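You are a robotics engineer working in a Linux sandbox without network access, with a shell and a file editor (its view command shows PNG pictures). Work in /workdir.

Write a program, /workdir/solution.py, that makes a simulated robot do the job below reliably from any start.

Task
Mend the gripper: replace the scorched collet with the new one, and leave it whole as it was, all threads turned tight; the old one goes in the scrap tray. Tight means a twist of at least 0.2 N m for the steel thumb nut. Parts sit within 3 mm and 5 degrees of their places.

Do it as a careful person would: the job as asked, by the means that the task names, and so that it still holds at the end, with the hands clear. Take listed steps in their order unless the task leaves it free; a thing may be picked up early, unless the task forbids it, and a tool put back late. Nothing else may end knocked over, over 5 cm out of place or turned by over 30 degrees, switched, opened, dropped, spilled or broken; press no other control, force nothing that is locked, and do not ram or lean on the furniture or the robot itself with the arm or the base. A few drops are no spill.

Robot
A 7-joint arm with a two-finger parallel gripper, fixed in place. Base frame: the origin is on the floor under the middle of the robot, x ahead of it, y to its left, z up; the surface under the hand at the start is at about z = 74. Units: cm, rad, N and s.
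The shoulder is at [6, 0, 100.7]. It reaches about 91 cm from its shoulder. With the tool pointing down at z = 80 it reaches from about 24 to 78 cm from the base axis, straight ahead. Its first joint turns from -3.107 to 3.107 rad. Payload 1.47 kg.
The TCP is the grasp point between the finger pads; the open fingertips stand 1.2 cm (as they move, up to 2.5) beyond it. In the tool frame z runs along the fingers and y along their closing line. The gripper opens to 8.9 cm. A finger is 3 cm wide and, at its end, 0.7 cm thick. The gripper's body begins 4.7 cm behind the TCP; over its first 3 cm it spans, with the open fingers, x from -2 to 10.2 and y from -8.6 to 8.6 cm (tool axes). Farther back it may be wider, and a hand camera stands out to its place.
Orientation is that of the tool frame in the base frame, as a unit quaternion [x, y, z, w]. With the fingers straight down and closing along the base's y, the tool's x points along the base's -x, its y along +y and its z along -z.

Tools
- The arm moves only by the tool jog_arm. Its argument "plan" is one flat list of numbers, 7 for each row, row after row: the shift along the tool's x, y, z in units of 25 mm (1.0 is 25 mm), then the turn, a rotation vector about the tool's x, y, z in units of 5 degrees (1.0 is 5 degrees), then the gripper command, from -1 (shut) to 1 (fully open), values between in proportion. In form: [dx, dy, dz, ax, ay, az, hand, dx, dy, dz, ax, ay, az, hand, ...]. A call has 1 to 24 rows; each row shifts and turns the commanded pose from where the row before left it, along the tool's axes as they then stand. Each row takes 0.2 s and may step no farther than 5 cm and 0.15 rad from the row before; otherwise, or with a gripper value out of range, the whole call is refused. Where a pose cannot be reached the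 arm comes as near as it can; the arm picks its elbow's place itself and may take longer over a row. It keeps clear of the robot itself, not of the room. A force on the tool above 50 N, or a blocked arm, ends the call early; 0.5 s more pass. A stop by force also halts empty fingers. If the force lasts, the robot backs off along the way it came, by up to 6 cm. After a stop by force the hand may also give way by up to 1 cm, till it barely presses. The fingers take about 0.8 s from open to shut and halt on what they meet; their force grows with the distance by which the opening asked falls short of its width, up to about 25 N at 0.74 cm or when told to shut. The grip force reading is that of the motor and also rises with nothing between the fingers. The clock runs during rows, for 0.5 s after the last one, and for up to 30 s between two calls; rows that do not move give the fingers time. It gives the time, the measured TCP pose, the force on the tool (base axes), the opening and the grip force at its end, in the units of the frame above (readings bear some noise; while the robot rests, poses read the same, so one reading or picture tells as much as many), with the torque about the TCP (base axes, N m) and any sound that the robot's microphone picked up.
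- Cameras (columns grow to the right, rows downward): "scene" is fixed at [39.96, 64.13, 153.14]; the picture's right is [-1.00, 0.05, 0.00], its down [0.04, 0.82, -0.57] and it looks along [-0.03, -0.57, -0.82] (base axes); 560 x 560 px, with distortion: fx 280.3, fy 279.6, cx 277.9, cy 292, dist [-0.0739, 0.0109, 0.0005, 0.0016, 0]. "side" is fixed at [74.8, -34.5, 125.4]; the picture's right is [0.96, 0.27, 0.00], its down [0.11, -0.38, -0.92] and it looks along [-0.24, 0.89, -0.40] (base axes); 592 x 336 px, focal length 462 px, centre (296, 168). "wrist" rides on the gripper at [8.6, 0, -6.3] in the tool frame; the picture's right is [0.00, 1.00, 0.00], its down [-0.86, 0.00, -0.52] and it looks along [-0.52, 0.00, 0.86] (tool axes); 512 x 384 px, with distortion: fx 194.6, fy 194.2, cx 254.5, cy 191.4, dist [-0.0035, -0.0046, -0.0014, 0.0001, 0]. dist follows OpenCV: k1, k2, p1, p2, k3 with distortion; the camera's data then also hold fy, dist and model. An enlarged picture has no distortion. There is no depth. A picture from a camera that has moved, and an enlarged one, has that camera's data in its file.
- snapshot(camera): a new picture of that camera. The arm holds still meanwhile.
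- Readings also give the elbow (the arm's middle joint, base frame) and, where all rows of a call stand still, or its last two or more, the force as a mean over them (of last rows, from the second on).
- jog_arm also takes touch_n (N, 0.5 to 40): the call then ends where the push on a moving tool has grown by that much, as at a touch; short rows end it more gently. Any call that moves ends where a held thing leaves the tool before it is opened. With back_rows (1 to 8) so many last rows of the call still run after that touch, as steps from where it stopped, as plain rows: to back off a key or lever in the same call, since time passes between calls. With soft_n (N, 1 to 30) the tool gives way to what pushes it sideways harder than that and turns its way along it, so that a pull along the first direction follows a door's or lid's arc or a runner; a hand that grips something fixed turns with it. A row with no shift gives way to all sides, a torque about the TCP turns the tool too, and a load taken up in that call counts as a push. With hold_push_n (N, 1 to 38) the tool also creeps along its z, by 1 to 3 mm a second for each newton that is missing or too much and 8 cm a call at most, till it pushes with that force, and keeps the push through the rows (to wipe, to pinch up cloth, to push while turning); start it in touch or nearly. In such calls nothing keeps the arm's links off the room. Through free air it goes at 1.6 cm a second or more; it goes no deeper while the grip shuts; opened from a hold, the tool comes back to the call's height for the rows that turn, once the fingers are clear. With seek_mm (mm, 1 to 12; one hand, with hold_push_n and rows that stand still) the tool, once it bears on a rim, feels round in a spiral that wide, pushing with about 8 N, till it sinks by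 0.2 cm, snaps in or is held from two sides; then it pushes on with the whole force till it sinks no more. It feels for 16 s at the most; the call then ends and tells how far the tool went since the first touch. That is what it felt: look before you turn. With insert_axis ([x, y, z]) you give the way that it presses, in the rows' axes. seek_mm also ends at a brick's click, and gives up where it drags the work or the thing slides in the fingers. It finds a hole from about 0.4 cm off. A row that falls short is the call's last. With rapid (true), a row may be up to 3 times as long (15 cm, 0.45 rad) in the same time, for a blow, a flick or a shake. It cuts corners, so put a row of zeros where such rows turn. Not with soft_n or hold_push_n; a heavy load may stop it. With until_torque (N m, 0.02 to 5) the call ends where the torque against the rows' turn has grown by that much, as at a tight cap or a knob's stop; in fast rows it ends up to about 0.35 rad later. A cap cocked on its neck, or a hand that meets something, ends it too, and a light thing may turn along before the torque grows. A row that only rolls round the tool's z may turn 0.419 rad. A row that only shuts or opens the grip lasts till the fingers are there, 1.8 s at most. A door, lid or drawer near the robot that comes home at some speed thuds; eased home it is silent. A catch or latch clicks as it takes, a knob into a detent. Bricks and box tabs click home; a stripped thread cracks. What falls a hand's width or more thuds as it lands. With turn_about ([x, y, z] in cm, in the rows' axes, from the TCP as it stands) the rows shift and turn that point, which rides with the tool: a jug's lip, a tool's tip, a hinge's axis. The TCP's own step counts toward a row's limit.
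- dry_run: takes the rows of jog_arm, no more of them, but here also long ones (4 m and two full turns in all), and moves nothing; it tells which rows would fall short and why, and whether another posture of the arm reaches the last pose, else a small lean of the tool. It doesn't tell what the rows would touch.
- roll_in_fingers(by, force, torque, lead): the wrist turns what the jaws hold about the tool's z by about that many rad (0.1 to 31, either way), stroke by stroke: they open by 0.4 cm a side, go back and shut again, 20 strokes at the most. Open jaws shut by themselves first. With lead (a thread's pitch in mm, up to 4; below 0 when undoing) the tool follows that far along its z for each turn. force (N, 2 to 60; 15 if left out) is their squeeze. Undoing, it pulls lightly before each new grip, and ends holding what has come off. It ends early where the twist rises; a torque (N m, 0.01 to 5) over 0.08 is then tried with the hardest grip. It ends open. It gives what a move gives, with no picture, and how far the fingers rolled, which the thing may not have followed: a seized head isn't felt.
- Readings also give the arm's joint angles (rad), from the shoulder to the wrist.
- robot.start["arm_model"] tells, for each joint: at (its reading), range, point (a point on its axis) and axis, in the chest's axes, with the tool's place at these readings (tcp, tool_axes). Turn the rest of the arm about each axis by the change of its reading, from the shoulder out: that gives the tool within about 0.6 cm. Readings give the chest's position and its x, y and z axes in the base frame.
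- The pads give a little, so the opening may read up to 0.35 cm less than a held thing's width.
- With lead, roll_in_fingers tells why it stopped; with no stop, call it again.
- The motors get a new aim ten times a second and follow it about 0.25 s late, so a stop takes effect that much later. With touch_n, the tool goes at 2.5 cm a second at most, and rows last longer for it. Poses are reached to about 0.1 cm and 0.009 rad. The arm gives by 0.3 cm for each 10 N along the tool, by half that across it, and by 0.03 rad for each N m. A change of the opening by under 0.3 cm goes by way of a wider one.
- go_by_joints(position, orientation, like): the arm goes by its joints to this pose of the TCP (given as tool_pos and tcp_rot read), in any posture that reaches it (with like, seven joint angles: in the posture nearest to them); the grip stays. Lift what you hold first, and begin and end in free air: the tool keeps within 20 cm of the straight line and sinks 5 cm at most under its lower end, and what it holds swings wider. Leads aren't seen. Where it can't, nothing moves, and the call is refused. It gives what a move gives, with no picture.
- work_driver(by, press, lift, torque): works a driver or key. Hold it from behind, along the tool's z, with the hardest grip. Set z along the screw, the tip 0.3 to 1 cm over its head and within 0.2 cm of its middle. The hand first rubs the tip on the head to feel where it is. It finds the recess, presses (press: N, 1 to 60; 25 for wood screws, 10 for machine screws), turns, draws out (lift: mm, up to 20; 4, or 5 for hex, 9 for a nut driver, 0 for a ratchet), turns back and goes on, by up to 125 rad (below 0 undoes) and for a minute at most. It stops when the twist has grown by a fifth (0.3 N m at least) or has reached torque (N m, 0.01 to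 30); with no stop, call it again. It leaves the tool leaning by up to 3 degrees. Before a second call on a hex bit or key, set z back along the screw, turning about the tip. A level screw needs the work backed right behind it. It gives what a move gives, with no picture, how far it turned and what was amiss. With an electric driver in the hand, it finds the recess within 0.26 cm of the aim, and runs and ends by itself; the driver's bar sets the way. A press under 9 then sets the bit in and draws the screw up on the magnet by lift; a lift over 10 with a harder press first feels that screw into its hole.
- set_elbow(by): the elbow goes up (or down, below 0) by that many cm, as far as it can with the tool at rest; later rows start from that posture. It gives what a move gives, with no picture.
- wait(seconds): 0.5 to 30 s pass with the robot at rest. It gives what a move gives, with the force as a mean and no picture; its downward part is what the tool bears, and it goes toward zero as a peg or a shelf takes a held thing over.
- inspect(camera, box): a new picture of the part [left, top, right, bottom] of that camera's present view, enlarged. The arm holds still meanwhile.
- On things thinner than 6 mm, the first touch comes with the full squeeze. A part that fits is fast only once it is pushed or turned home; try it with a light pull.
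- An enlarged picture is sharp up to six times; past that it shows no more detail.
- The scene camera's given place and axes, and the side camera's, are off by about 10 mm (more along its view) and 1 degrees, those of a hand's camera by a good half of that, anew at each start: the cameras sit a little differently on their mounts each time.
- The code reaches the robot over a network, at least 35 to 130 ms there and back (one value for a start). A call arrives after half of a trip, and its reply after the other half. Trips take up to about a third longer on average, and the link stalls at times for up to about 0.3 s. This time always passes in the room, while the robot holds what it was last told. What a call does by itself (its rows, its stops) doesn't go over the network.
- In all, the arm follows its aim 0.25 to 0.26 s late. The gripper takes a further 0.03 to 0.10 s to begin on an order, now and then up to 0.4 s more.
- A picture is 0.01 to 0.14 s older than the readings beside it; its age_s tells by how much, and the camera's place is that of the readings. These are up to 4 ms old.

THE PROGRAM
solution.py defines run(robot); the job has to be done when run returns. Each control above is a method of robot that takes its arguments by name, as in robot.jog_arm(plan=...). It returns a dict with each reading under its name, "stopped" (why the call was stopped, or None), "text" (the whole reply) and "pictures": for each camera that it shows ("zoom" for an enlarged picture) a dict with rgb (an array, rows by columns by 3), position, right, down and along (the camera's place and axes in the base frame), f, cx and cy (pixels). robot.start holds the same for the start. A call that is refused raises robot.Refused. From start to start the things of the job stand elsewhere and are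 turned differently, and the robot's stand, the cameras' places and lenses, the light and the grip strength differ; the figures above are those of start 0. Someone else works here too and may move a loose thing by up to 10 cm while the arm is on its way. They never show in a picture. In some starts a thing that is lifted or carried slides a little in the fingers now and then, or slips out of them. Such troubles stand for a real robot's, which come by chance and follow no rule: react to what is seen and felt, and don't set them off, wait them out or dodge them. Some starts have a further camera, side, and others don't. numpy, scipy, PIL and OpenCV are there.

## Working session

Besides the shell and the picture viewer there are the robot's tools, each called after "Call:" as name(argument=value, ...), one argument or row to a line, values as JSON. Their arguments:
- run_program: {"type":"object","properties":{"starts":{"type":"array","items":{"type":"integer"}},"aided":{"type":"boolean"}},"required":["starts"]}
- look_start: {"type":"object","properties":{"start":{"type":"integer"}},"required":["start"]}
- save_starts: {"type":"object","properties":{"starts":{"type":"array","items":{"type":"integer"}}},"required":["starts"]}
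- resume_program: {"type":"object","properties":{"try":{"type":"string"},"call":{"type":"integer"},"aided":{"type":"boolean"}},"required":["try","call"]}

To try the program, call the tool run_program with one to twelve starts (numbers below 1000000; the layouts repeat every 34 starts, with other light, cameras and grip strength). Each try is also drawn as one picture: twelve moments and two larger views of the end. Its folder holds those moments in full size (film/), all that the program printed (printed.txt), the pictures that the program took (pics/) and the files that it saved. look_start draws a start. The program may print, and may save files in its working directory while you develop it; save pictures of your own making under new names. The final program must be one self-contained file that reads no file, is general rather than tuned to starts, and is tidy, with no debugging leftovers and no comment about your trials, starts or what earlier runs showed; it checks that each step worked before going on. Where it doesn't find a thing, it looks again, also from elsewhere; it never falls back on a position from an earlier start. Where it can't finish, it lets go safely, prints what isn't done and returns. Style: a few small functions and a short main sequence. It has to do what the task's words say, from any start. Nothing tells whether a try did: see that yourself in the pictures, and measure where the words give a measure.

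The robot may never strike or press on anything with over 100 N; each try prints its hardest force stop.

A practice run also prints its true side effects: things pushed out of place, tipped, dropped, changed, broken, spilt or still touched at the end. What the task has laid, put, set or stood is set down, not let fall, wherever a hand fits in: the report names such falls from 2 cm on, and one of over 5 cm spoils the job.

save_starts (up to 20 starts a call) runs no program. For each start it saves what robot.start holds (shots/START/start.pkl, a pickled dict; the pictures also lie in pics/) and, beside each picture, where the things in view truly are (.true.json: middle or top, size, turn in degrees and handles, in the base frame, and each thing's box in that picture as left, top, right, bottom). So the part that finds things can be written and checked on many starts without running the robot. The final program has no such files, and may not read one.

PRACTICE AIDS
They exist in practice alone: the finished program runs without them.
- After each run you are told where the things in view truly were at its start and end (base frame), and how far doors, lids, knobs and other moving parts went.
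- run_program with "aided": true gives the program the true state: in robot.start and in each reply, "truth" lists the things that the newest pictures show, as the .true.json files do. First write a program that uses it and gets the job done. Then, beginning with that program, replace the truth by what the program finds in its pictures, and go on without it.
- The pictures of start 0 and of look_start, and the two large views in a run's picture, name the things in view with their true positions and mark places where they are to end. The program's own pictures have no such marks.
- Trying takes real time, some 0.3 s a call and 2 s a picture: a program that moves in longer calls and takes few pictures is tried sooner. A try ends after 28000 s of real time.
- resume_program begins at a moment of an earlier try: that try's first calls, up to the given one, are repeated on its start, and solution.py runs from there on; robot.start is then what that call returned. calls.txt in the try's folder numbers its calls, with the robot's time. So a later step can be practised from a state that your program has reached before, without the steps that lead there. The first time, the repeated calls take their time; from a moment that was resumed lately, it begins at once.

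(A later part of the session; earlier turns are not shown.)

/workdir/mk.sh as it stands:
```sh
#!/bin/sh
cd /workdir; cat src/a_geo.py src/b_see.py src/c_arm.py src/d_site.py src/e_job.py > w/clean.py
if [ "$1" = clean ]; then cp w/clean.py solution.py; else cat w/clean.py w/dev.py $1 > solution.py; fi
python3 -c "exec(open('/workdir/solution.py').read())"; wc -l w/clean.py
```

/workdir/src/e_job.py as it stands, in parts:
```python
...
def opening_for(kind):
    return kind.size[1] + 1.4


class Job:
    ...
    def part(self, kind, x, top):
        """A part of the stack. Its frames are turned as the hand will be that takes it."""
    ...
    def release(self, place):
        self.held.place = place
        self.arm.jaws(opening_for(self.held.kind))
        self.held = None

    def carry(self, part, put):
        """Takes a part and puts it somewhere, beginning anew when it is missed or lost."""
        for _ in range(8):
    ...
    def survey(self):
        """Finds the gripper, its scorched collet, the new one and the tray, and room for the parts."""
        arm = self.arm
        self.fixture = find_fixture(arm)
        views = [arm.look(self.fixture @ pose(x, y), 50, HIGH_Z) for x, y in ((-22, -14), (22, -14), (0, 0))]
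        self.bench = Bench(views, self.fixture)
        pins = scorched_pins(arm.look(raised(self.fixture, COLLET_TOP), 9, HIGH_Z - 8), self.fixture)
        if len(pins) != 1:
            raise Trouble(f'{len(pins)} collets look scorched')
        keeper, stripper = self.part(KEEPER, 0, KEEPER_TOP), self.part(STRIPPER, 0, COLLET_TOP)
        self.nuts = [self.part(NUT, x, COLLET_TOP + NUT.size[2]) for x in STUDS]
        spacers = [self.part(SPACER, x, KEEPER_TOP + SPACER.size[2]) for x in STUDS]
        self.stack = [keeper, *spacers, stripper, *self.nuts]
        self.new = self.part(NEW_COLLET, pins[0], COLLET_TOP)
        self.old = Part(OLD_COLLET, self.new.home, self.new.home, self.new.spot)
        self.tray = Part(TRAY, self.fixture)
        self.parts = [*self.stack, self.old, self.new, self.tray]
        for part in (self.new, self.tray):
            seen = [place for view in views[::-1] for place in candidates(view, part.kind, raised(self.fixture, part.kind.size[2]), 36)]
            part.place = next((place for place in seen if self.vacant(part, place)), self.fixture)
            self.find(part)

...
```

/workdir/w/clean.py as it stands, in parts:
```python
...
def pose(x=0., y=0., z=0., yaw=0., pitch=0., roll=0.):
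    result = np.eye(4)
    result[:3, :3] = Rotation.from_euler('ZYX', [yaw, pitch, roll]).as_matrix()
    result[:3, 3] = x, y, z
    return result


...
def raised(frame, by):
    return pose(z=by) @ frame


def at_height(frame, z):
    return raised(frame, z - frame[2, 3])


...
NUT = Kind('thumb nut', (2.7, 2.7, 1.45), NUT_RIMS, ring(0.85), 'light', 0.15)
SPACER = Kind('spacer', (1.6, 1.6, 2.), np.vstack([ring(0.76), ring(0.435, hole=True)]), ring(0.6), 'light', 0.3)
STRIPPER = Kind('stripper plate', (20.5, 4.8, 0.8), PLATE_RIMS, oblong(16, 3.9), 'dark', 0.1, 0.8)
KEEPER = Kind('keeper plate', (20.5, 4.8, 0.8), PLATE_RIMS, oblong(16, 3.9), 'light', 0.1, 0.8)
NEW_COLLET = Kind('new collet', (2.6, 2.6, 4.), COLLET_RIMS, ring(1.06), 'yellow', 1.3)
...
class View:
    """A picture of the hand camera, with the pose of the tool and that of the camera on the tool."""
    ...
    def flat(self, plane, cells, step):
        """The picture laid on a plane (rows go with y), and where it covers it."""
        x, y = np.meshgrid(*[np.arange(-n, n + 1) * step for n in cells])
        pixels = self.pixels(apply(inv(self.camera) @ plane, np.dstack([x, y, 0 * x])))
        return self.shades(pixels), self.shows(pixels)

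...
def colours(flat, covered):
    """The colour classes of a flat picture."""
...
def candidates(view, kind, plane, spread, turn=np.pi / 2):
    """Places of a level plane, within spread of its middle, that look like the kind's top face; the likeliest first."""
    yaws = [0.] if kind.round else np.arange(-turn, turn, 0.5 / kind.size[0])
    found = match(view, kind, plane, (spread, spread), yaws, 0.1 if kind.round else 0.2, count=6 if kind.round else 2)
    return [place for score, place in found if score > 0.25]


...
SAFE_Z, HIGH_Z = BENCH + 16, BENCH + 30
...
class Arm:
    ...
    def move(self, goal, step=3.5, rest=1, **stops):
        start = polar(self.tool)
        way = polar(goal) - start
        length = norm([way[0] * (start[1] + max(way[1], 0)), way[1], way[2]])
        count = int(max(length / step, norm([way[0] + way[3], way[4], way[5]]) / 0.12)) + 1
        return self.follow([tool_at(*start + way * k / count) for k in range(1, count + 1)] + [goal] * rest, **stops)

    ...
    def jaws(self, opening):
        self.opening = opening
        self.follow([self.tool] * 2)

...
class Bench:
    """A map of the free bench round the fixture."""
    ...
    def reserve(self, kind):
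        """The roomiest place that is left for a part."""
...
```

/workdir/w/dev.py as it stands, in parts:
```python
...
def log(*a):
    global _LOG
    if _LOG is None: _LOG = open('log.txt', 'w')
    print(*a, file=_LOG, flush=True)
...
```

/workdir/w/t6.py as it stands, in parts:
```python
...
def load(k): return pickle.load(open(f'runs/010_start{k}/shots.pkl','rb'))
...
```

```bash
cd /workdir; grep -v '^     \.' runs/013_start1/log.txt | cut -c1-210 | head -110; grep -A22 'CARRY.*stripper' runs/013_start1/log.txt | cut -c1-230
```

```text
SURVEY 0.0
   shot 0 [0, 0, 512, 384]
   shot 1 [97, 39, 417, 280]
   shot 2 [80, 0, 400, 240]
   shot 3 [134, 111, 408, 316]
   shot 4 [98, 38, 417, 277]
   shot 5 [79, 0, 400, 241]
   shot 6 [137, 111, 407, 314]
   shot 7 [95, 38, 418, 280]
     fit   <lambda>    -> [-0.281, -0.067, -0.696, -0.008, 0.004, 0.005, 0.491, 0.444, 0.008, 0.02] 0.93 (0.1s)
 calibrate [ 60.06 -14.47  74.  ][-91.2  -0.    0. ] -> [ 60.5  -14.97  74.01][-90.  -0.   0.] truth [] (2.2s)
   shot 8 [0, 0, 512, 384]
   shot 9 [0, 0, 512, 384]
   shot 10 [0, 0, 512, 384]
   shot 11 [156, 83, 361, 237]
   tint new collet [60.5  -9.57 83.81][-90.  -0.   0.] -> 1.00 (0.0s)
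   tint new collet [ 60.5  -13.17  83.81][-90.  -0.   0.] -> 0.00 (0.0s)
   tint new collet [ 60.49 -16.77  83.81][-90.  -0.   0.] -> 1.00 (0.0s)
   tint new collet [ 60.49 -20.37  83.81][-90.  -0.   0.] -> 1.00 (0.0s)
  reserve keeper plate -> [ 39.47 -46.46  74.81][-90.  -0.   0.] local [ 31.5 -21. ] (0.0s)
  reserve stripper plate -> [43.02 16.54 74.81][-90.  -0.   0.] local [-31.5 -17.5] (0.0s)
  reserve thumb nut -> [ 37.99 -20.96  75.46][-90.  -0.   0.] local [  6.  -22.5] (0.0s)
  reserve thumb nut -> [ 52.48 -40.47  75.46][-90.  -0.   0.] local [25.5 -8. ] (0.0s)
  reserve spacer -> [ 42.   -12.46  76.01][-90.  -0.   0.] local [ -2.5 -18.5] (0.0s)
  reserve spacer -> [ 33.98 -29.45  76.01][-90.  -0.   0.] local [ 14.5 -26.5] (0.0s)
  reserve new collet -> [ 41.98 -28.96  78.01][-90.  -0.   0.] local [ 14.  -18.5] (0.0s)
   candidates new collet [ 60.5  -14.97  78.01][-90.  -0.   0.] 36 -> ['[ 61.19 -21.58  78.01][-90.  -0.   0.]', '[ 61.19 -17.28  78.01][-90.  -0.   0.]', '[ 71.   -11.08  78.01][-90.  -0.   0.]', '[61.2  -8.78
   candidates new collet [ 60.5  -14.97  78.01][-90.  -0.   0.] 36 -> ['[ 63.6  -13.58  78.01][-90.  -0.   0.]', '[ 63.59 -17.88  78.01][-90.  -0.   0.]', '[63.6  -5.08 78.01][-90.  -0.   0.]', '[ 71.   -11.18 
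   candidates new collet [ 60.5  -14.97  78.01][-90.  -0.   0.] 36 -> ['[ 63.79 -21.18  78.01][-90.  -0.   0.]', '[ 63.79 -25.38  78.01][-90.  -0.   0.]', '[ 63.8  -12.68  78.01][-90.  -0.   0.]', '[ 71.   -11.
 FIND 57.2 new collet
   shot 12 [201, 118, 317, 205]
   candidates new collet [ 71.   -11.08  78.01][-90.  -0.   0.] 2.0 0.1 -> ['[ 70.9  -10.98  78.01][-90.  -0.   0.]'] (0.0s)
     fit   <lambda>   -> [0.05, 0.064, -0.004, 0.0, 0.0, 0.0] 0.96 (0.0s)
  recognise new collet [ 71.   -11.08  78.01][-90.  -0.   0.] -> [ 70.96 -11.03  78.  ][-90.  -0.   0.] ERR [-0.04 -0.03  0.  ] yaw 139.0 tilt 0 (0.0s)
   candidates scrap tray [ 60.5  -14.97  77.01][-90.  -0.   0.] 36 -> ['[62.11  6.22 77.01][-98.5   0.    0. ]'] (13.3s)
   candidates scrap tray [ 60.5  -14.97  77.01][-90.  -0.   0.] 36 -> ['[62.31  6.02 77.01][-98.5   0.    0. ]'] (12.4s)
   candidates scrap tray [ 60.5  -14.97  77.01][-90.  -0.   0.] 36 -> ['[62.11  6.22 77.01][-100.7   -0.     0. ]'] (12.9s)
 FIND 62.0 scrap tray
   shot 13 [149, 79, 371, 245]
   candidates scrap tray [62.11  6.22 77.01][-98.5   0.    0. ] 2.0 0.1 -> ['[62.11  6.22 77.01][-99.8  -0.    0. ]'] (0.1s)
     fit   <lambda>   -> [-0.027, -0.093, -0.035, 0.001, 0.0, 0.0] 0.89 (0.0s)
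  recognise scrap tray [62.11  6.22 77.01][-98.5   0.    0. ] -> [62.03  6.27 76.97][-99.8  -0.    0. ] ERR [-0.07 -0.03 -0.03] yaw -100.0 tilt 0 (0.1s)
TAKE_APART 94.6
CARRY 94.6 thumb nut park
 TAKE 94.6 thumb nut
   settle [ 60.49 -23.77  88.49][-161.1    0.    -0. ] 0.08 -> off [ 0.04 -0.05  0.04] (0.0s)
   feel 86.43885724841505 0.3 -> True z 86.35 (0.0s)
 UNSCREW 108.0
   feel 90.0 0.4 -> True z 89.98 (0.0s)
 SET_DOWN 195.5 [ 52.48 -40.47  75.46][-41.   0.   0.]
   feel 77.34998396802625 0.5 -> True z 77.27 (0.0s)
   feel 75.04998396802625 0.12 -> False z 76.56 (0.0s)
 RELEASE 208.9 [ 52.44 -40.5   75.46][-41.   0.   0.]
CARRY 210.1 thumb nut park
 TAKE 210.1 thumb nut
   settle [60.5  -6.17 88.49][-144.    0.   -0.] 0.08 -> off [ 0.06 -0.04  0.1 ] (0.0s)
   feel 86.43885724841505 0.3 -> True z 86.35 (0.0s)
 UNSCREW 221.8
   feel 90.0 0.4 -> True z 90.01 (0.0s)
 SET_DOWN 305.9 [ 37.99 -20.96  75.46][-33.2   0.    0. ]
   feel 77.3700279415955 0.5 -> True z 77.33 (0.0s)
   feel 75.0700279415955 0.12 -> False z 76.78 (0.0s)
 RELEASE 319.0 [ 37.96 -20.97  75.46][-33.2   0.    0. ]
CARRY 320.1 stripper plate park
 TAKE 320.1 stripper plate
   settle [ 60.5  -14.97  86.8 ][90.  0. -0.] 0.08 -> off [-0.06  0.   -0.02] (0.0s)
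   feel 85.39678504469838 0.3 -> True z 85.40 (0.0s)
   feel 90.0 0.4 -> True z 89.91 (0.0s)
 SET_DOWN 335.2 [43.02 16.54 74.81][90.  0.  0.]
   feel 77.21989947384368 0.5 -> True z 77.26 (0.0s)
   feel 74.91989947384369 0.12 -> False z 76.39 (0.0s)
 RELEASE 346.5 [43.16 16.41 74.81][90.  0.  0.]
CARRY 347.6 spacer park
 TAKE 347.6 spacer
   settle [ 60.49 -23.77  86.41][-90.   0.   0.] 0.08 -> off [ 0.03 -0.02  0.06] (0.0s)
   feel 83.80739095707708 0.3 -> False z 85.66 (0.0s)
 TAKE RAISED Missed('something is in the way at the spacer')
RECOVER 366.9 spacer something is in the way at the spacer
   feel 90.0 0.5 -> True z 89.98 (0.0s)
   shot 14 [196, 105, 324, 201]
     fit   <lambda>   -> [0.027, -0.005, 0.002, 0.0, 0.0, 0.0] 0.64 (0.0s)
  in_place spacer [ 60.49 -23.77  83.01][-90.  -0.   0.] -> True truth [] (0.0s)
 TAKE 373.8 spacer
   settle [ 60.49 -23.77  86.41][-90.   0.   0.] 0.08 -> off [ 0.   -0.03 -0.02] (0.0s)
   feel 83.80739095707708 0.3 -> False z 85.64 (0.0s)
 TAKE RAISED Missed('something is in the way at the spacer')
RECOVER 382.8 spacer something is in the way at the spacer
   feel 90.0 0.5 -> True z 90.00 (0.0s)
   shot 15 [196, 104, 325, 201]
     fit   <lambda>   -> [0.01, -0.015, 0.0, 0.0, 0.0, 0.0] 0.59 (0.0s)
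  in_place spacer [ 60.49 -23.77  83.01][-90.  -0.   0.] -> True truth [] (0.0s)
 TAKE 389.7 spacer
   settle [ 60.49 -23.77  86.41][-90.   0.   0.] 0.08 -> off [ 0.02 -0.07  0.01] (0.0s)
   feel 83.80739095707708 0.3 -> False z 85.65 (0.0s)
 TAKE RAISED Missed('something is in the way at the spacer')
RECOVER 398.8 spacer something is in the way at the spacer
   feel 90.0 0.5 -> True z 89.98 (0.0s)
   shot 16 [195, 103, 324, 200]
     fit   <lambda>   -> [0.005, -0.009, 0.002, 0.0, 0.0, 0.0] 0.55 (0.0s)
  in_place spacer [ 60.49 -23.77  83.01][-90.  -0.   0.] -> True truth [] (0.0s)
 TAKE 405.7 spacer
   settle [ 60.49 -23.77  86.41][-90.   0.   0.] 0.08 -> off [-0.01  0.    0.01] (0.0s)
   feel 83.80739095707708 0.3 -> False z 85.65 (0.0s)
 TAKE RAISED Missed('something is in the way at the spacer')
RECOVER 414.8 spacer something is in the way at the spacer
   feel 90.0 0.5 -> True z 89.98 (0.0s)
   shot 17 [195, 105, 324, 201]
     fit   <lambda>   -> [-0.014, 0.004, 0.002, 0.0, 0.0, 0.0] 0.59 (0.0s)
  in_place spacer [ 60.49 -23.77  83.01][-90.  -0.   0.] -> True truth [] (0.0s)
 TAKE 421.7 spacer
CARRY 320.1 stripper plate park
 TAKE 320.1 stripper plate
     . 321.3 [ 37.95 -20.96  76.78][-33.1   0.   -0. ] F [0.6, 0.4, 0.4] Tz 0.0 w 6.25 0.0 q3 -0.648 q7 -0.171 ez 128.95 
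     . 322.7 [ 37.89 -21.    90.04][-33.1  -0.2   0.1] F [0.1, 0.4, -0.3] Tz 0.03 w 6.25 0.0 q3 -0.661 q7 0.155 ez 129.94 
     . 327.0 [ 60.57 -14.97  89.73][89.8  0.   0.2] F [0.5, -0.6, -0.4] Tz -0.03 w 6.25 0.1 q3 -0.457 q7 -1.976 ez 125.76 
     . 328.0 [ 60.47 -15.07  86.89][89.8  0.   0.3] F [0.4, 0.4, -0.2] Tz 0.01 w 6.25 0.0 q3 -0.442 q7 -1.988 ez 124.79 
     . 328.9 [ 60.44 -14.97  86.78][90.3 -0.2 -0.3] F [0.0, -0.2, 0.5] Tz 0.0 w 6.25 0.0 q3 -0.438 q7 -1.998 ez 124.95 
   settle [ 60.5  -14.97  86.8 ][90.  0. -0.] 0.08 -> off [-0.06  0.   -0.02] (0.0s)
     . 330.7 [ 60.46 -14.88  85.4 ][90.3 -0.1 -0.2] F [-0.6, 0.3, 0.1] Tz 0.0 w 6.25 0.0 q3 -0.429 q7 -2.004 ez 124.52 
   feel 85.39678504469838 0.3 -> True z 85.40 (0.0s)
     . 332.1 [ 60.46 -14.88  85.42][90.3 -0.2 -0.3] F [0.2, -0.7, 0.7] Tz -0.01 w 4.81 27.7 q3 -0.429 q7 -2.004 ez 124.52 
     . 335.2 [ 60.46 -14.91  89.91][90.3 -0.2 -0.3] F [-0.3, 0.1, -1.9] Tz 0.0 w 4.81 27.9 q3 -0.44 q7 -1.977 ez 125.71 
   feel 90.0 0.4 -> True z 89.91 (0.0s)
 SET_DOWN 335.2 [43.02 16.54 74.81][90.  0.  0.]
     . 338.6 [43.11 16.82 89.84][89.6  0.   0.2] F [-0.1, 0.7, -0.9] Tz 0.0 w 4.81 27.5 q3 -0.134 q7 -1.122 ez 130.55 
     . 339.9 [43.01 16.58 81.07][90.   0.2 -0. ] F [0.3, 0.4, -0.8] Tz -0.01 w 4.81 27.7 q3 -0.131 q7 -1.161 ez 129.62 
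     . 342.3 [43.12 16.53 77.26][90.1  0.2  0. ] F [0.1, -0.1, -0.5] Tz -0.01 w 4.81 27.4 q3 -0.201 q7 -1.206 ez 128.45 
   feel 77.21989947384368 0.5 -> True z 77.26 (0.0s)
     . 345.1 [43.13 16.55 76.39][90.1 -0.1 -0.4] F [-0.4, -0.3, 0.3] Tz -0.02 w 4.81 27.8 q3 -0.192 q7 -1.216 ez 128.39 {'stopped': "stopped in row 11: the force on the tool changed by as much as was asked; the commanded pose now 
     . 346.5 [43.15 16.51 76.39][90.1 -0.2 -0.3] F [-0.3, 0.7, -0.5] Tz 0.02 w 4.81 28.3 q3 -0.19 q7 -1.22 ez 128.46 {'stopped': "stopped in row 4: the force on the tool changed by as much as was asked; the commanded pose now lies
   feel 74.91989947384369 0.12 -> False z 76.39 (0.0s)
 RELEASE 346.5 [43.16 16.41 74.81][90.  0.  0.]
     . 347.6 [43.15 16.51 76.39][90.1 -0.2 -0.3] F [0.0, 0.1, -1.4] Tz -0.01 w 6.25 0.0 q3 -0.192 q7 -1.22 ez 128.46 
```

```bash
cd /workdir; python3 - <<'E'
s=open('src/e_job.py').read()
s=s.replace('''        self.arm.jaws(opening_for(self.held.kind))
        self.held = None

    def carry''','''        self.arm.jaws(opening_for(self.held.kind))
        self.held = None
        self.arm.move(at_height(self.arm.tool, SAFE_Z), 2, rest=0)

    def carry''')
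s=s.replace('''            seen = [place for view in views[::-1] for place in candidates(view, part.kind, raised(self.fixture, part.kind.size[2]), 36)]
''','''            plane = raised(self.fixture, part.kind.size[2])
            seen = (place for view in views[::-1] for place in candidates(view, part.kind, plane, 36))
''')
open('src/e_job.py','w').write(s)
E
cat > w/h.py <<'E'
import pickle,glob,time,sys,re
exec(open('/workdir/w/clean.py').read())
np.set_printoptions(suppress=True,precision=2,linewidth=170)
def shots(run):
    S=pickle.load(open(f'/workdir/runs/{run}/shots.pkl','rb'))
    for s in S: s['pic']['rgb']=cv2.imdecode(s['pic']['png'],1)
    return S
def V(s): return View(s['pic'],s['tool'],s['mount'])
def fixture_of(run):
    l=[l for l in open(f'/workdir/runs/{run}/log.txt') if l.startswith(' calibrate')][-1].split('->')[1]
    n=[float(x) for x in re.findall(r'-?\d+\.?\d*',l)[:4]]
    return pose(*n[:3],np.radians(n[3]))
def sheet(ims,cols,out='/workdir/w/m.png'):
    ims=list(ims)
    while len(ims)%cols: ims.append(ims[0]*0)
    cv2.imwrite(out,np.vstack([np.hstack(ims[i:i+cols]) for i in range(0,len(ims),cols)]))
def tile(s,txt,sc=1):
    im=cv2.resize(np.ascontiguousarray(s['pic']['rgb'][...,::-1]),(int(512*sc),int(384*sc)),interpolation=cv2.INTER_AREA); cv2.putText(im,txt,(3,14),0,0.45,(0,255,255),1); return im
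E
cat > w/sh.py <<'E'
exec(open('/workdir/w/h.py').read())
S=shots(sys.argv[1]); idx=eval(sys.argv[4]) if len(sys.argv)>4 else range(len(S))
sheet([tile(S[i],f"{i} {S[i]['tag']}",float(sys.argv[3])) for i in idx],int(sys.argv[2]))
E
cat > w/t10.py <<'E'
exec(open('/workdir/w/h.py').read())
ims=[]
for k in (1,2,4,6,8,9):
    run=f'013_start{k}'; S=shots(run); F=fixture_of(run)
    b=Bench([V(s) for s in S[8:11]],F)
    raw=np.any([colours(*V(s).flat(F,b.CELLS,b.STEP))['bench'] for s in S[8:11]],0)
    im=np.dstack([raw*120+b.free*60+b.handy*60,raw*120+b.free*60,raw*120+b.bulky*100]).astype(np.uint8)
    for kind in (KEEPER,STRIPPER,NUT,NUT,SPACER,SPACER,NEW_COLLET):
        x,y=(inv(F)@b.reserve(kind))[:2,3]; im[(abs(b.x-x)<kind.size[0]/2)&(abs(b.y-y)<kind.size[1]/2)]=(0,255,0)
    ims.append(cv2.resize(im[::-1],None,fx=2.5,fy=2.5,interpolation=0))
sheet(ims,3)
E
./mk.sh; python3 w/t10.py
```

```text
809 w/clean.py
```

View /workdir/w/m.png

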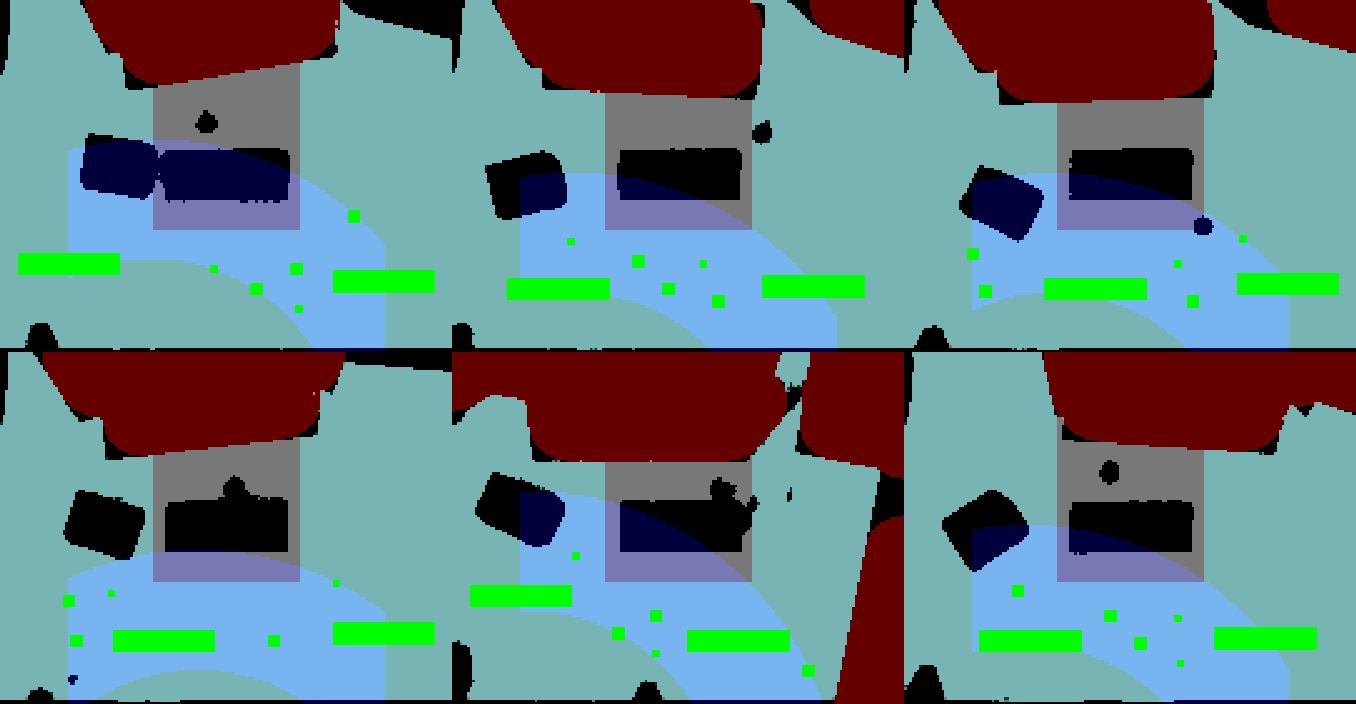

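```bash
cd /workdir; sed -i 's/self.handy = (radius > 38) \& (radius < 62) \& (abs(self.x) < 32)/self.handy = (radius > 36) \& (radius < 62) \& (abs(self.x) < 36)/' src/d_site.py; ./mk.sh
```

```text
809 w/clean.py
```

Call:
run_program(
  starts=[1,2,4,6,8,9],
  aided=true,
)

```text
start 1: the program ran to its end; ended at 647 s after 361 calls; force stops 0; side effects: none; picture: runs/014_start1/film.png
truly, at the start (base frame, cm): collet middle [60.5, -9.6, 81.8], turned -90.0 degrees; new collet middle [71.0, -11.0, 76.0], turned 139.0 degrees; collet middle [60.5, -16.8, 81.8], turned -90.0 degrees; collet middle [60.5, -20.4, 81.8], turned -90.0 degrees; silver keeper plate middle [60.5, -15.0, 80.6], turned -90.0 degrees; black stripper plate middle [60.5, -15.0, 83.4], turned -90.0 degrees; white spacer middle [60.5, -6.2, 82.0], turned -90.0 degrees; steel thumb nut middle [60.5, -6.2, 84.5], turned -90.0 degrees; steel thumb nut middle [60.5, -23.8, 84.5], turned -90.0 degrees; scorched collet middle [60.5, -13.2, 81.8], turned -90.0 degrees; scrap top [62.1, 6.3, 74.4], turned -100.0 degrees
truly, at the end (base frame, cm): collet middle [60.5, -9.6, 81.8], turned -90.0 degrees; new collet middle [60.5, -13.1, 81.8], turned -99.0 degrees; collet middle [60.5, -16.8, 81.8], turned -90.0 degrees; collet middle [60.5, -20.4, 81.8], turned -90.0 degrees; silver keeper plate middle [60.5, -15.0, 80.6], turned -90.0 degrees; black stripper plate middle [44.6, 20.5, 74.4], turned -90.0 degrees; white spacer middle [53.4, -39.6, 75.0], turned -40.0 degrees; white spacer middle [41.3, -6.0, 75.0], turned -8.0 degrees; steel thumb nut middle [38.0, -17.0, 74.7], turned 150.0 degrees; steel thumb nut middle [37.5, -29.6, 74.7], turned 152.0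 degrees; scorched collet middle [62.1, 6.4, 76.4], turned -174.0 degrees; scrap top [62.1, 6.3, 74.4], turned -100.0 degrees; scrap tray middle [62.1, 6.3, 75.5], turned -100.0 degrees
Stopped: the spacer can't be found. Not done: put together, tighten nuts, check.

start 2: the program ran to its end; ended at 710 s after 394 calls; force stops 0; side effects: none; picture: runs/014_start2/film.png
truly, at the start (base frame, cm): collet middle [60.2, 32.5, 81.8], turned -45.0 degrees; new collet middle [81.7, 22.8, 76.0], turned -35.0 degrees; collet middle [65.3, 27.4, 81.8], turned -45.0 degrees; collet middle [67.8, 24.8, 81.8], turned -45.0 degrees; silver keeper plate middle [64.0, 28.6, 80.6], turned -45.0 degrees; black stripper plate middle [64.0, 28.6, 83.4], turned -45.0 degrees; white spacer middle [57.8, 34.9, 82.0], turned -45.0 degrees; white spacer middle [70.2, 22.4, 82.0], turned -45.0 degrees; steel thumb nut middle [57.8, 34.9, 84.5], turned -45.0 degrees; steel thumb nut middle [70.2, 22.4, 84.5], turned -45.0 degrees; scorched collet middle [62.7, 29.9, 81.8], turned -45.0 degrees; scrap top [41.3, 48.1, 74.4], turned -31.0 degrees
truly, at the end (base frame, cm): collet middle [60.2, 32.5, 81.8], turned -45.0 degrees; new collet middle [62.7, 29.9, 81.8], turned -152.0 degrees; collet middle [65.3, 27.4, 81.8], turned -45.0 degrees; collet middle [67.8, 24.8, 81.8], turned -45.0 degrees; silver keeper plate middle [64.1, 28.6, 80.6], turned -45.0 degrees; black stripper plate middle [31.2, 30.1, 74.4], turned -45.0 degrees; white spacer middle [39.8, 34.6, 75.0], turned -134.0 degrees; white spacer middle [55.2, 12.8, 75.0], turned 15.0 degrees; steel thumb nut middle [46.5, 14.1, 74.7], turned -158.0 degrees; steel thumb nut middle [51.8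, 5.3, 74.7], turned 174.0 degrees; scorched collet middle [41.3, 48.2, 76.4], turned 54.0 degrees; scrap top [41.3, 48.1, 74.4], turned -31.0 degrees
Stopped: the spacer can't be found. Not done: put together, tighten nuts, check.

start 4: the program ran to its end; ended at 646 s after 361 calls; force stops 0; side effects: none; picture: runs/014_start4/film.png
truly, at the start (base frame, cm): collet middle [56.6, 36.0, 81.8], turned -45.0 degrees; new collet middle [63.6, 14.9, 76.0], turned 13.0 degrees; collet middle [61.7, 30.9, 81.8], turned -45.0 degrees; collet middle [64.3, 28.4, 81.8], turned -45.0 degrees; silver keeper plate middle [60.5, 32.2, 80.6], turned -45.0 degrees; black stripper plate middle [60.5, 32.2, 83.4], turned -45.0 degrees; white spacer middle [54.2, 38.4, 82.0], turned -45.0 degrees; white spacer middle [66.7, 26.0, 82.0], turned -45.0 degrees; steel thumb nut middle [54.2, 38.4, 84.5], turned -45.0 degrees; steel thumb nut middle [66.7, 26.0, 84.5], turned -45.0 degrees; scorched collet middle [59.2, 33.4, 81.8], turned -45.0 degrees; scrap top [38.6, 46.0, 74.4], turned -72.0 degrees; scrap tray middle [38.6, 46.0, 75.5], turned -72.0 degrees
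truly, at the end (base frame, cm): collet middle [56.6, 36.0, 81.8], turned -45.0 degrees; new collet middle [59.2, 33.5, 81.8], turned -46.0 degrees; collet middle [61.7, 30.9, 81.8], turned -45.0 degrees; collet middle [64.3, 28.3, 81.8], turned -45.0 degrees; silver keeper plate middle [60.5, 32.1, 80.6], turned -45.0 degrees; black stripper plate middle [39.7, 21.3, 74.4], turned -45.0 degrees; white spacer middle [24.7, 46.9, 75.0], turned -112.0 degrees; white spacer middle [54.7, 13.1, 75.0], turned 16.0 degrees; steel thumb nut middle [23.3, 37.4, 74.7], turned -129.0 degrees; steel thumb nut middle [51.6, 5.7, 74.7], turned 173.0 degrees; scorched collet middle [38.3, 45.9, 76.4], turned 54.0 degrees; scrap top [38.6, 46.0, 74.4], turned -72.0 degrees
Stopped: the spacer can't be found. Not done: put together, tighten nuts, check.

start 6: the program ran to its end; ended at 753 s after 400 calls; force stops 0; side effects: none; picture: runs/014_start6/film.png
truly, at the start (base frame, cm): collet middle [53.1, 46.6, 81.8], turned -45.0 degrees; new collet middle [63.5, 47.3, 76.0], turned -4.0 degrees; collet middle [58.2, 41.5, 81.8], turned -45.0 degrees; collet middle [60.7, 39.0, 81.8], turned -45.0 degrees; silver keeper plate middle [56.9, 42.8, 80.6], turned -45.0 degrees; black stripper plate middle [56.9, 42.8, 83.4], turned -45.0 degrees; white spacer middle [63.1, 36.6, 82.0], turned -45.0 degrees; steel thumb nut middle [50.7, 49.0, 84.5], turned -45.0 degrees; steel thumb nut middle [63.1, 36.6, 84.5], turned -45.0 degrees; scorched collet middle [55.6, 44.1, 81.8], turned -45.0 degrees; scrap top [40.2, 59.7, 74.4], turned -63.0 degrees
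truly, at the end (base frame, cm): collet middle [53.1, 46.6, 81.8], turned -45.0 degrees; new collet middle [55.7, 44.1, 81.8], turned -90.0 degrees; collet middle [58.2, 41.5, 81.8], turned -45.0 degrees; collet middle [60.8, 39.0, 81.8], turned -45.0 degrees; silver keeper plate middle [57.0, 42.8, 80.6], turned -45.0 degrees; black stripper plate middle [19.6, 55.8, 74.4], turned -45.0 degrees; white spacer middle [49.7, 18.6, 75.0], turned 23.0 degrees; white spacer middle [22.3, 39.9, 75.0], turned -113.0 degrees; steel thumb nut middle [31.2, 37.1, 74.7], turned -138.0 degrees; steel thumb nut middle [40.3, 27.8, 74.7], turned -135.0 degrees; scorched collet middle [40.1, 59.8, 76.4], turned 60.0 degrees; scrap top [40.2, 59.7, 74.4], turned -63.0 degrees; scrap tray middle [40.2, 59.7, 75.5], turned -63.0 degrees
Stopped: the spacer can't be found. Not done: put together, tighten nuts, check.

start 8: the program ran to its end; ended at 753 s after 434 calls; force stops 0; side effects: none; picture: runs/014_start8/film.png
truly, at the start (base frame, cm): collet middle [60.5, -24.6, 81.8], turned -90.0 degrees; new collet middle [68.1, -37.8, 76.0], turned 137.0 degrees; collet middle [60.5, -31.8, 81.8], turned -90.0 degrees; collet middle [60.5, -35.4, 81.8], turned -90.0 degrees; silver keeper plate middle [60.5, -30.0, 80.6], turned -90.0 degrees; black stripper plate middle [60.5, -30.0, 83.4], turned -90.0 degrees; white spacer middle [60.5, -38.8, 82.0], turned -90.0 degrees; steel thumb nut middle [60.5, -21.2, 84.5], turned -90.0 degrees; steel thumb nut middle [60.5, -38.8, 84.5], turned -90.0 degrees; scorched collet middle [60.5, -28.2, 81.8], turned -90.0 degrees; scrap top [63.7, 1.3, 74.4], turned -116.0 degrees
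truly, at the end (base frame, cm): collet middle [60.5, -24.6, 81.8], turned -90.0 degrees; new collet middle [60.6, -28.2, 81.8], turned 76.0 degrees; collet middle [60.5, -31.8, 81.8], turned -90.0 degrees; collet middle [60.5, -35.4, 81.8], turned -90.0 degrees; silver keeper plate middle [60.5, -30.0, 80.6], turned -90.0 degrees; black stripper plate middle [38.0, -46.9, 74.4], turned -90.0 degrees; white spacer middle [53.1, 5.6, 75.0], turned -173.0 degrees; white spacer middle [32.2, -32.2, 75.0], turned -51.0 degrees; steel thumb nut middle [45.4, 4.1, 74.7], turned -163.0 degrees; steel thumb nut middle [48.5, -5.5, 74.7], turned -164.0 degrees; scorched collet middle [63.7, 1.2, 76.4], turned 1.0 degrees; scrap top [63.7, 1.3, 74.4], turned -116.0 degrees
Stopped: the spacer can't be found. Not done: put together, tighten nuts, check.

start 9: the program ran to its end; ended at 271 s after 156 calls; force stops 0; side effects: none; picture: runs/014_start9/film.png
truly, at the start (base frame, cm): collet middle [60.2, 32.5, 81.8], turned -45.0 degrees; new collet middle [68.9, 39.2, 76.0], turned -57.0 degrees; collet middle [65.3, 27.4, 81.8], turned -45.0 degrees; collet middle [67.8, 24.8, 81.8], turned -45.0 degrees; silver keeper plate middle [64.0, 28.6, 80.6], turned -45.0 degrees; black stripper plate middle [64.0, 28.6, 83.4], turned -45.0 degrees; white spacer middle [57.8, 34.9, 82.0], turned -45.0 degrees; steel thumb nut middle [57.8, 34.9, 84.5], turned -45.0 degrees; steel thumb nut middle [70.2, 22.4, 84.5], turned -45.0 degrees; scorched collet middle [62.7, 29.9, 81.8], turned -45.0 degrees; scrap top [43.4, 48.0, 74.4], turned -12.0 degrees
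truly, at the end (base frame, cm): collet middle [60.2, 32.5, 81.8], turned -45.0 degrees; new collet middle [68.9, 39.2, 76.0], turned -57.0 degrees; collet middle [65.3, 27.4, 81.8], turned -45.0 degrees; collet middle [67.8, 24.8, 81.8], turned -45.0 degrees; silver keeper plate middle [64.0, 28.6, 80.6], turned -45.0 degrees; black stripper plate middle [64.0, 28.6, 83.4], turned -45.0 degrees; white spacer middle [57.8, 34.9, 82.0], turned -45.0 degrees; steel thumb nut middle [57.8, 34.9, 84.5], turned -45.0 degrees; steel thumb nut middle [62.0, 28.0, 84.6], turned -68.0 degrees; scorched collet middle [62.7, 29.9, 81.8], turned -45.0 degrees; scrap top [43.4, 48.0, 74.4], turned -12.0 degrees
Stopped: the thumb nut can't be found. Not done: take apart, change collet, put together, tighten nuts, check.
```

```bash
cd /workdir; grep -v '^     \.' runs/014_start1/log.txt | sed -n '/^CHANGE_COLLET/,$p' | cut -c1-200 | head -130
```

```text
CHANGE_COLLET 433.3
CARRY 433.3 scorched collet scrap
 TAKE 433.3 scorched collet
   settle [ 60.51 -13.17  88.19][90.  0. -0.] 0.08 -> off [ 0.04 -0.04  0.09] (0.0s)
   feel 83.5868068359521 0.3 -> True z 83.55 (0.0s)
   feel 90.0 0.4 -> True z 90.06 (0.0s)
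 SCRAP 452.7
 FIND 452.7 scrap tray
   shot 14 [150, 81, 370, 246]
   candidates scrap tray [62.1   6.28 77.  ][-99.8   0.    0. ] 2.0 0.1 -> ['[62.1   6.28 77.  ][-98.9   0.    0. ]'] (0.1s)
     fit   <lambda>   -> [0.004, -0.083, -0.021, -0.016, 0.0, 0.0] 0.88 (0.0s)
  recognise scrap tray [62.1   6.28 77.  ][-99.8   0.    0. ] -> [62.01  6.29 76.98][-99.8   0.    0. ] ERR [-0.09 -0.01 -0.02] yaw -100.0 tilt 0 (0.1s)
 SET_DOWN 456.4 [62.01  6.29 78.38][6.4 0.  0. ]
   feel 78.9390257232968 0.5 -> True z 78.95 (0.0s)
   feel 76.6390257232968 0.12 -> False z 78.19 (0.0s)
 RELEASE 466.8 [62.18  6.38 78.38][6.4 0.  0. ]
CARRY 470.1 new collet seat
 TAKE 470.1 new collet
 FIND 470.1 new collet
   shot 15 [202, 118, 318, 205]
   candidates new collet [ 71.   -11.02  78.  ][-90.   0.   0.] 2.0 0.1 -> ['[ 71.   -11.02  78.  ][-90.   0.   0.]'] (0.0s)
     fit   <lambda>   -> [0.012, -0.003, -0.003, 0.0, 0.0, 0.0] 0.95 (0.0s)
  recognise new collet [ 71.   -11.02  78.  ][-90.   0.   0.] -> [ 71.   -11.03  78.  ][-90.   0.   0.] ERR [-0.   -0.03 -0.  ] yaw 139.0 tilt 0 (0.0s)
  best_grasp new collet -> [ 71.   -11.03  77.78][-32.5   0.   -0. ] polar [-0.17 65.93 77.78 -0.4   0.   -0.  ] reach 6.5 (0.2s)
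   settle [ 71.   -11.03  82.38][-32.5   0.   -0. ] 0.08 -> off [0.04 0.05 0.04] (0.0s)
   feel 77.78375183782633 0.3 -> True z 77.73 (0.0s)
   shot 16 [196, 226, 326, 323]
   candidates new collet [ 71.   -11.03  78.  ][-90.   0.   0.] 0.5 0.1 -> ['[ 70.9  -10.93  78.  ][-90.   0.   0.]'] (0.0s)
     fit   <lambda>   -> [0.071, -0.017, 0.001, 0.0, 0.0, 0.0] 0.74 (0.0s)
  recognise new collet [ 71.   -11.03  78.  ][-90.   0.   0.] 0.5 0.5 -> [ 70.88 -11.    78.  ][-90.   0.   0.] ERR [-0.12  0.   -0.  ] yaw 139.0 tilt 0 (0.0s)
   feel 90.0 0.4 -> True z 90.07 (0.0s)
 SEAT 491.9
   shot 17 [191, 224, 330, 328]
     fit   <lambda>   -> [-0.004, -0.02, -0.002, -0.0, -0.014, -0.0] 0.82 (0.0s)
     fit   <lambda>   -> [0.016, -0.02, -0.0, -0.0, -0.0, -0.0] 0.83 (0.0s)
  measure new collet [ 60.48 -13.23  90.34][89.8  0.1 -0.1] -> moved [ 0.02 -0.02 -0.  ][-0. -0. -0.] ERR [ 0.   -0.11 -0.06] yaw -99.0 tilt 0 (0.4s)
   settle [ 60.49 -13.03  85.34][90.  0.  0.] -> off [ 0.02 -0.01  0.06] (0.0s)
   feel 83.14297899164752 -> True z 83.49 (0.0s)
 RELEASE 503.0 [ 60.51 -13.17  83.8 ][90.  0.  0.]
PUT_TOGETHER 505.9
CARRY 505.9 keeper plate seat
 TAKE 505.9 keeper plate
 FIND 505.9 keeper plate
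   shot 18 [122, 61, 398, 268]
   candidates keeper plate [ 41.54 -50.5   74.8 ][-90.   0.   0.] 2.0 0.1 -> ['[ 41.54 -50.5   74.8 ][-90.2   0.    0. ]'] (0.2s)
     fit   <lambda>   -> [0.073, 0.007, -0.008, 0.001, 0.0, 0.0] 0.82 (0.0s)
  recognise keeper plate [ 41.54 -50.5   74.8 ][-90.   0.   0.] -> [ 41.55 -50.58  74.79][-90.1   0.    0. ] truth [] (0.2s)
  best_grasp keeper plate -> [ 41.55 -50.58  76.38][-90.1   0.   -0. ] polar [-0.96 61.82 76.38 -0.61  0.   -0.  ] reach 10.7 (0.0s)
   settle [ 41.55 -50.58  77.78][-90.1   0.   -0. ] 0.08 -> off [-0.02 -0.03  0.08] (0.0s)
   feel 76.38227656000551 0.3 -> True z 76.34 (0.0s)
   shot 19 [0, 0, 512, 384]
   candidates keeper plate [ 41.55 -50.58  74.79][-90.1   0.    0. ] 0.5 0.1 -> ['[ 41.55 -50.58  74.79][-90.2   0.    0. ]'] (0.2s)
     fit   <lambda>   -> [-0.089, -0.021, 0.003, 0.004, 0.0, 0.0] 0.89 (0.0s)
  recognise keeper plate [ 41.55 -50.58  74.79][-90.1   0.    0. ] 0.5 0.5 -> [ 41.53 -50.49  74.8 ][-90.   0.   0.] truth [] (0.2s)
   feel 90.0 0.4 -> True z 90.11 (0.0s)
 SEAT 529.9
   shot 20 [4, 3, 512, 384]
     fit   <lambda>   -> [0.01, -0.008, 0.007, -0.003, 0.003, 0.0] 0.84 (0.0s)
     fit   <lambda>   -> [0.002, -0.009, 0.0, -0.003, 0.0, 0.0] 0.83 (0.0s)
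  measure keeper plate [ 60.41 -14.69  88.45][-89.8   0.2   0. ] -> moved [ 0.   -0.01  0.  ][-0.2  0.   0. ] truth [] (1.4s)
   settle [ 60.52 -15.1   87.77][-89.8  -0.   -0. ] -> off [-0.04  0.03  0.06] (0.0s)
   feel 82.17458159166992 -> False z 82.56 (0.0s)
 RELEASE 548.9 [ 60.51 -14.97  81.  ][-90.  -0.   0.]
CARRY 551.4 spacer seat
 TAKE 551.4 spacer
 FIND 551.4 spacer
   shot 21 [210, 126, 313, 203]
   candidates spacer [ 53.43 -39.56  76.  ][-39.7   0.    0. ] 2.0 0.1 -> ['[ 53.36 -39.5   76.  ][-39.7   0.    0. ]'] (0.0s)
     fit   <lambda>   -> [0.087, -0.013, 0.002, 0.0, 0.0, 0.0] 0.71 (0.0s)
  recognise spacer [ 53.43 -39.56  76.  ][-39.7   0.    0. ] -> None truth [] (0.0s)
   shot 22 [87, 36, 428, 292]
   candidates spacer [ 53.43 -39.56  76.  ][-39.7   0.    0. ] 16 -> ['[ 53.43 -39.56  76.  ][-39.7   0.    0. ]', '[ 56.54 -26.28  76.  ][-39.7   0.    0. ]'] (0.1s)
   shot 23 [207, 125, 310, 202]
   candidates spacer [ 53.43 -39.56  76.  ][-39.7   0.    0. ] 2.0 0.1 -> ['[ 53.36 -39.5   76.  ][-39.7   0.    0. ]'] (0.0s)
     fit   <lambda>   -> [0.09, -0.027, 0.003, 0.0, 0.0, 0.0] 0.75 (0.0s)
  recognise spacer [ 53.43 -39.56  76.  ][-39.7   0.    0. ] -> None truth [] (0.0s)
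   shot 24 [90, 36, 429, 290]
   candidates spacer [ 54.5  -32.97  76.  ][-90.  -0.   0.] 16 -> ['[ 53.4  -39.47  76.  ][-90.  -0.   0.]', '[ 57.91 -16.97  76.  ][-90.  -0.   0.]', '[ 62.81 -22.47  76.  ][-90.  -0.   0.]', '[ 63.8
   shot 25 [207, 124, 310, 201]
   candidates spacer [ 53.4  -39.47  76.  ][-90.  -0.   0.] 2.0 0.1 -> ['[ 53.4  -39.47  76.  ][-90.  -0.   0.]'] (0.0s)
     fit   <lambda>   -> [0.076, -0.001, 0.002, 0.0, 0.0, 0.0] 0.74 (0.0s)
  recognise spacer [ 53.4  -39.47  76.  ][-90.  -0.   0.] -> None truth [] (0.0s)
   shot 26 [88, 37, 427, 291]
   candidates spacer [ 54.5  -50.97  76.  ][-90.  -0.   0.] 16 -> ['[ 53.6  -40.97  76.  ][-90.  -0.   0.]'] (0.1s)
   shot 27 [207, 126, 310, 202]
   candidates spacer [ 53.6  -40.97  76.  ][-90.  -0.   0.] 2.0 0.1 -> ['[ 53.3  -39.47  76.  ][-90.  -0.   0.]'] (0.0s)
     fit   <lambda>   -> [0.074, 0.077, 0.002, 0.0, 0.0, 0.0] 0.67 (0.0s)
  recognise spacer [ 53.6  -40.97  76.  ][-90.  -0.   0.] -> None truth [] (0.0s)
   shot 28 [90, 36, 430, 291]
   candidates spacer [ 38.5  -32.97  76.  ][-90.  -0.   0.] 16 -> ['[ 53.4  -39.47  76.  ][-90.  -0.   0.]', '[ 37.4  -29.57  76.  ][-90.  -0.   0.]', '[ 52.   -38.67  76.  ][-90.  -0.   0.]', '[ 23.7
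   shot 29 [205, 125, 307, 202]
   candidates spacer [ 53.4  -39.47  76.  ][-90.  -0.   0.] 2.0 0.1 -> ['[ 53.3  -39.57  76.  ][-90.  -0.   0.]'] (0.0s)
     fit   <lambda>   -> [-0.006, 0.081, 0.002, 0.0, 0.0, 0.0] 0.74 (0.0s)
  recognise spacer [ 53.4  -39.47  76.  ][-90.  -0.   0.] -> None truth [] (0.0s)
   shot 30 [207, 126, 310, 202]
   candidates spacer [ 52.   -38.67  76.  ][-90.  -0.   0.] 2.0 0.1 -> ['[ 53.4  -39.47  76.  ][-90.  -0.   0.]'] (0.0s)
     fit   <lambda>   -> [0.075, 0.02, 0.003, 0.0, 0.0, 0.0] 0.70 (0.0s)
  recognise spacer [ 52.   -38.67  76.  ][-90.  -0.   0.] -> None truth [] (0.0s)
   shot 31 [205, 185, 308, 262]
   candidates spacer [ 23.71 -26.76  76.  ][-90.  -0.   0.] 2.0 0.1 -> [] (0.0s)
  recognise spacer [ 23.71 -26.76  76.  ][-90.  -0.   0.] -> None truth [] (0.0s)
   shot 32 [90, 36, 432, 293]
   candidates spacer [ 70.5  -32.97  76.  ][-90.  -0.   0.] 16 -> ['[ 56.91 -25.87  76.  ][-90.  -0.   0.]', '[ 58.81 -22.17  76.  ][-90.  -0.   0.]', '[ 54.7  -40.57  76.  ][-90.  -0.   0.]', '[ 64.3
   shot 33 [206, 126, 309, 203]
   candidates spacer [ 54.7  -40.57  76.  ][-90.  -0.   0.] 2.0 0.1 -> ['[ 53.4  -39.47  76.  ][-90.  -0.   0.]'] (0.0s)
     fit   <lambda>   -> [0.078, -0.004, 0.002, 0.0, 0.0, 0.0] 0.71 (0.0s)
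  recognise spacer [ 54.7  -40.57  76.  ][-90.  -0.   0.] -> None truth [] (0.0s)
   shot 34 [208, 125, 310, 202]
   candidates spacer [ 54.9  -39.37  76.  ][-90.  -0.   0.] 2.0 0.1 -> ['[ 53.4  -39.47  76.  ][-90.  -0.   0.]'] (0.0s)
     fit   <lambda>   -> [0.043, 0.009, 0.001, 0.0, 0.0, 0.0] 0.32 (0.0s)
  recognise spacer [ 54.9  -39.37  76.  ][-90.  -0.   0.] -> None truth [] (0.0s)
   shot 35 [88, 34, 429, 290]
   candidates spacer [ 38.5  -50.97  76.  ][-90.  -0.   0.] 16 -> ['[ 53.4  -39.57  76.  ][-90.  -0.   0.]', '[ 52.6  -40.87  76.  ][-90.  -0.   0.]', '[ 52.   -39.87  76.  ][-90.  -0.   0.]'] (0.1s)
   shot 36 [207, 126, 309, 202]
   candidates spacer [ 53.4  -39.57  76.  ][-90.  -0.   0.] 2.0 0.1 -> ['[ 53.3  -39.57  76.  ][-90.  -0.   0.]'] (0.0s)
     fit   <lambda>   -> [0.01, 0.09, 0.003, 0.0, 0.0, 0.0] 0.76 (0.0s)
  recognise spacer [ 53.4  -39.57  76.  ][-90.  -0.   0.] -> None truth [] (0.0s)
   shot 37 [208, 125, 311, 202]
   candidates spacer [ 52.6  -40.87  76.  ][-90.  -0.   0.] 2.0 0.1 -> ['[ 53.4  -39.47  76.  ][-90.  -0.   0.]'] (0.0s)
     fit   <lambda>   -> [0.076, 0.035, 0.002, 0.0, 0.0, 0.0] 0.67 (0.0s)
  recognise spacer [ 52.6  -40.87  76.  ][-90.  -0.   0.] -> None truth [] (0.0s)
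   shot 38 [208, 125, 310, 202]
   candidates spacer [ 52.   -39.87  76.  ][-90.  -0.   0.] 2.0 0.1 -> ['[ 53.4  -39.47  76.  ][-90.  -0.   0.]'] (0.0s)
     fit   <lambda>   -> [0.066, 0.046, 0.003, 0.0, 0.0, 0.0] 0.68 (0.0s)
  recognise spacer [ 52.   -39.87  76.  ][-90.  -0.   0.] -> None truth [] (0.0s)
   shot 39 [85, 0, 428, 257]
   candidates spacer [ 70.5  -50.97  76.  ][-90.  -0.   0.] 16 -> [] (0.1s)
   shot 40 [89, 36, 429, 291]
   candidates spacer [ 54.51 -14.97  76.  ][-90.  -0.   0.] 16 -> ['[41.41 -5.97 76.  ][-90.  -0.   0.]', '[42.41 -6.97 76.  ][-90.  -0.   0.]', '[56.51 -4.27 76.  ][-90.  -0.   0.]', '[ 57.51 -13.97 
   shot 41 [206, 147, 308, 223]
```

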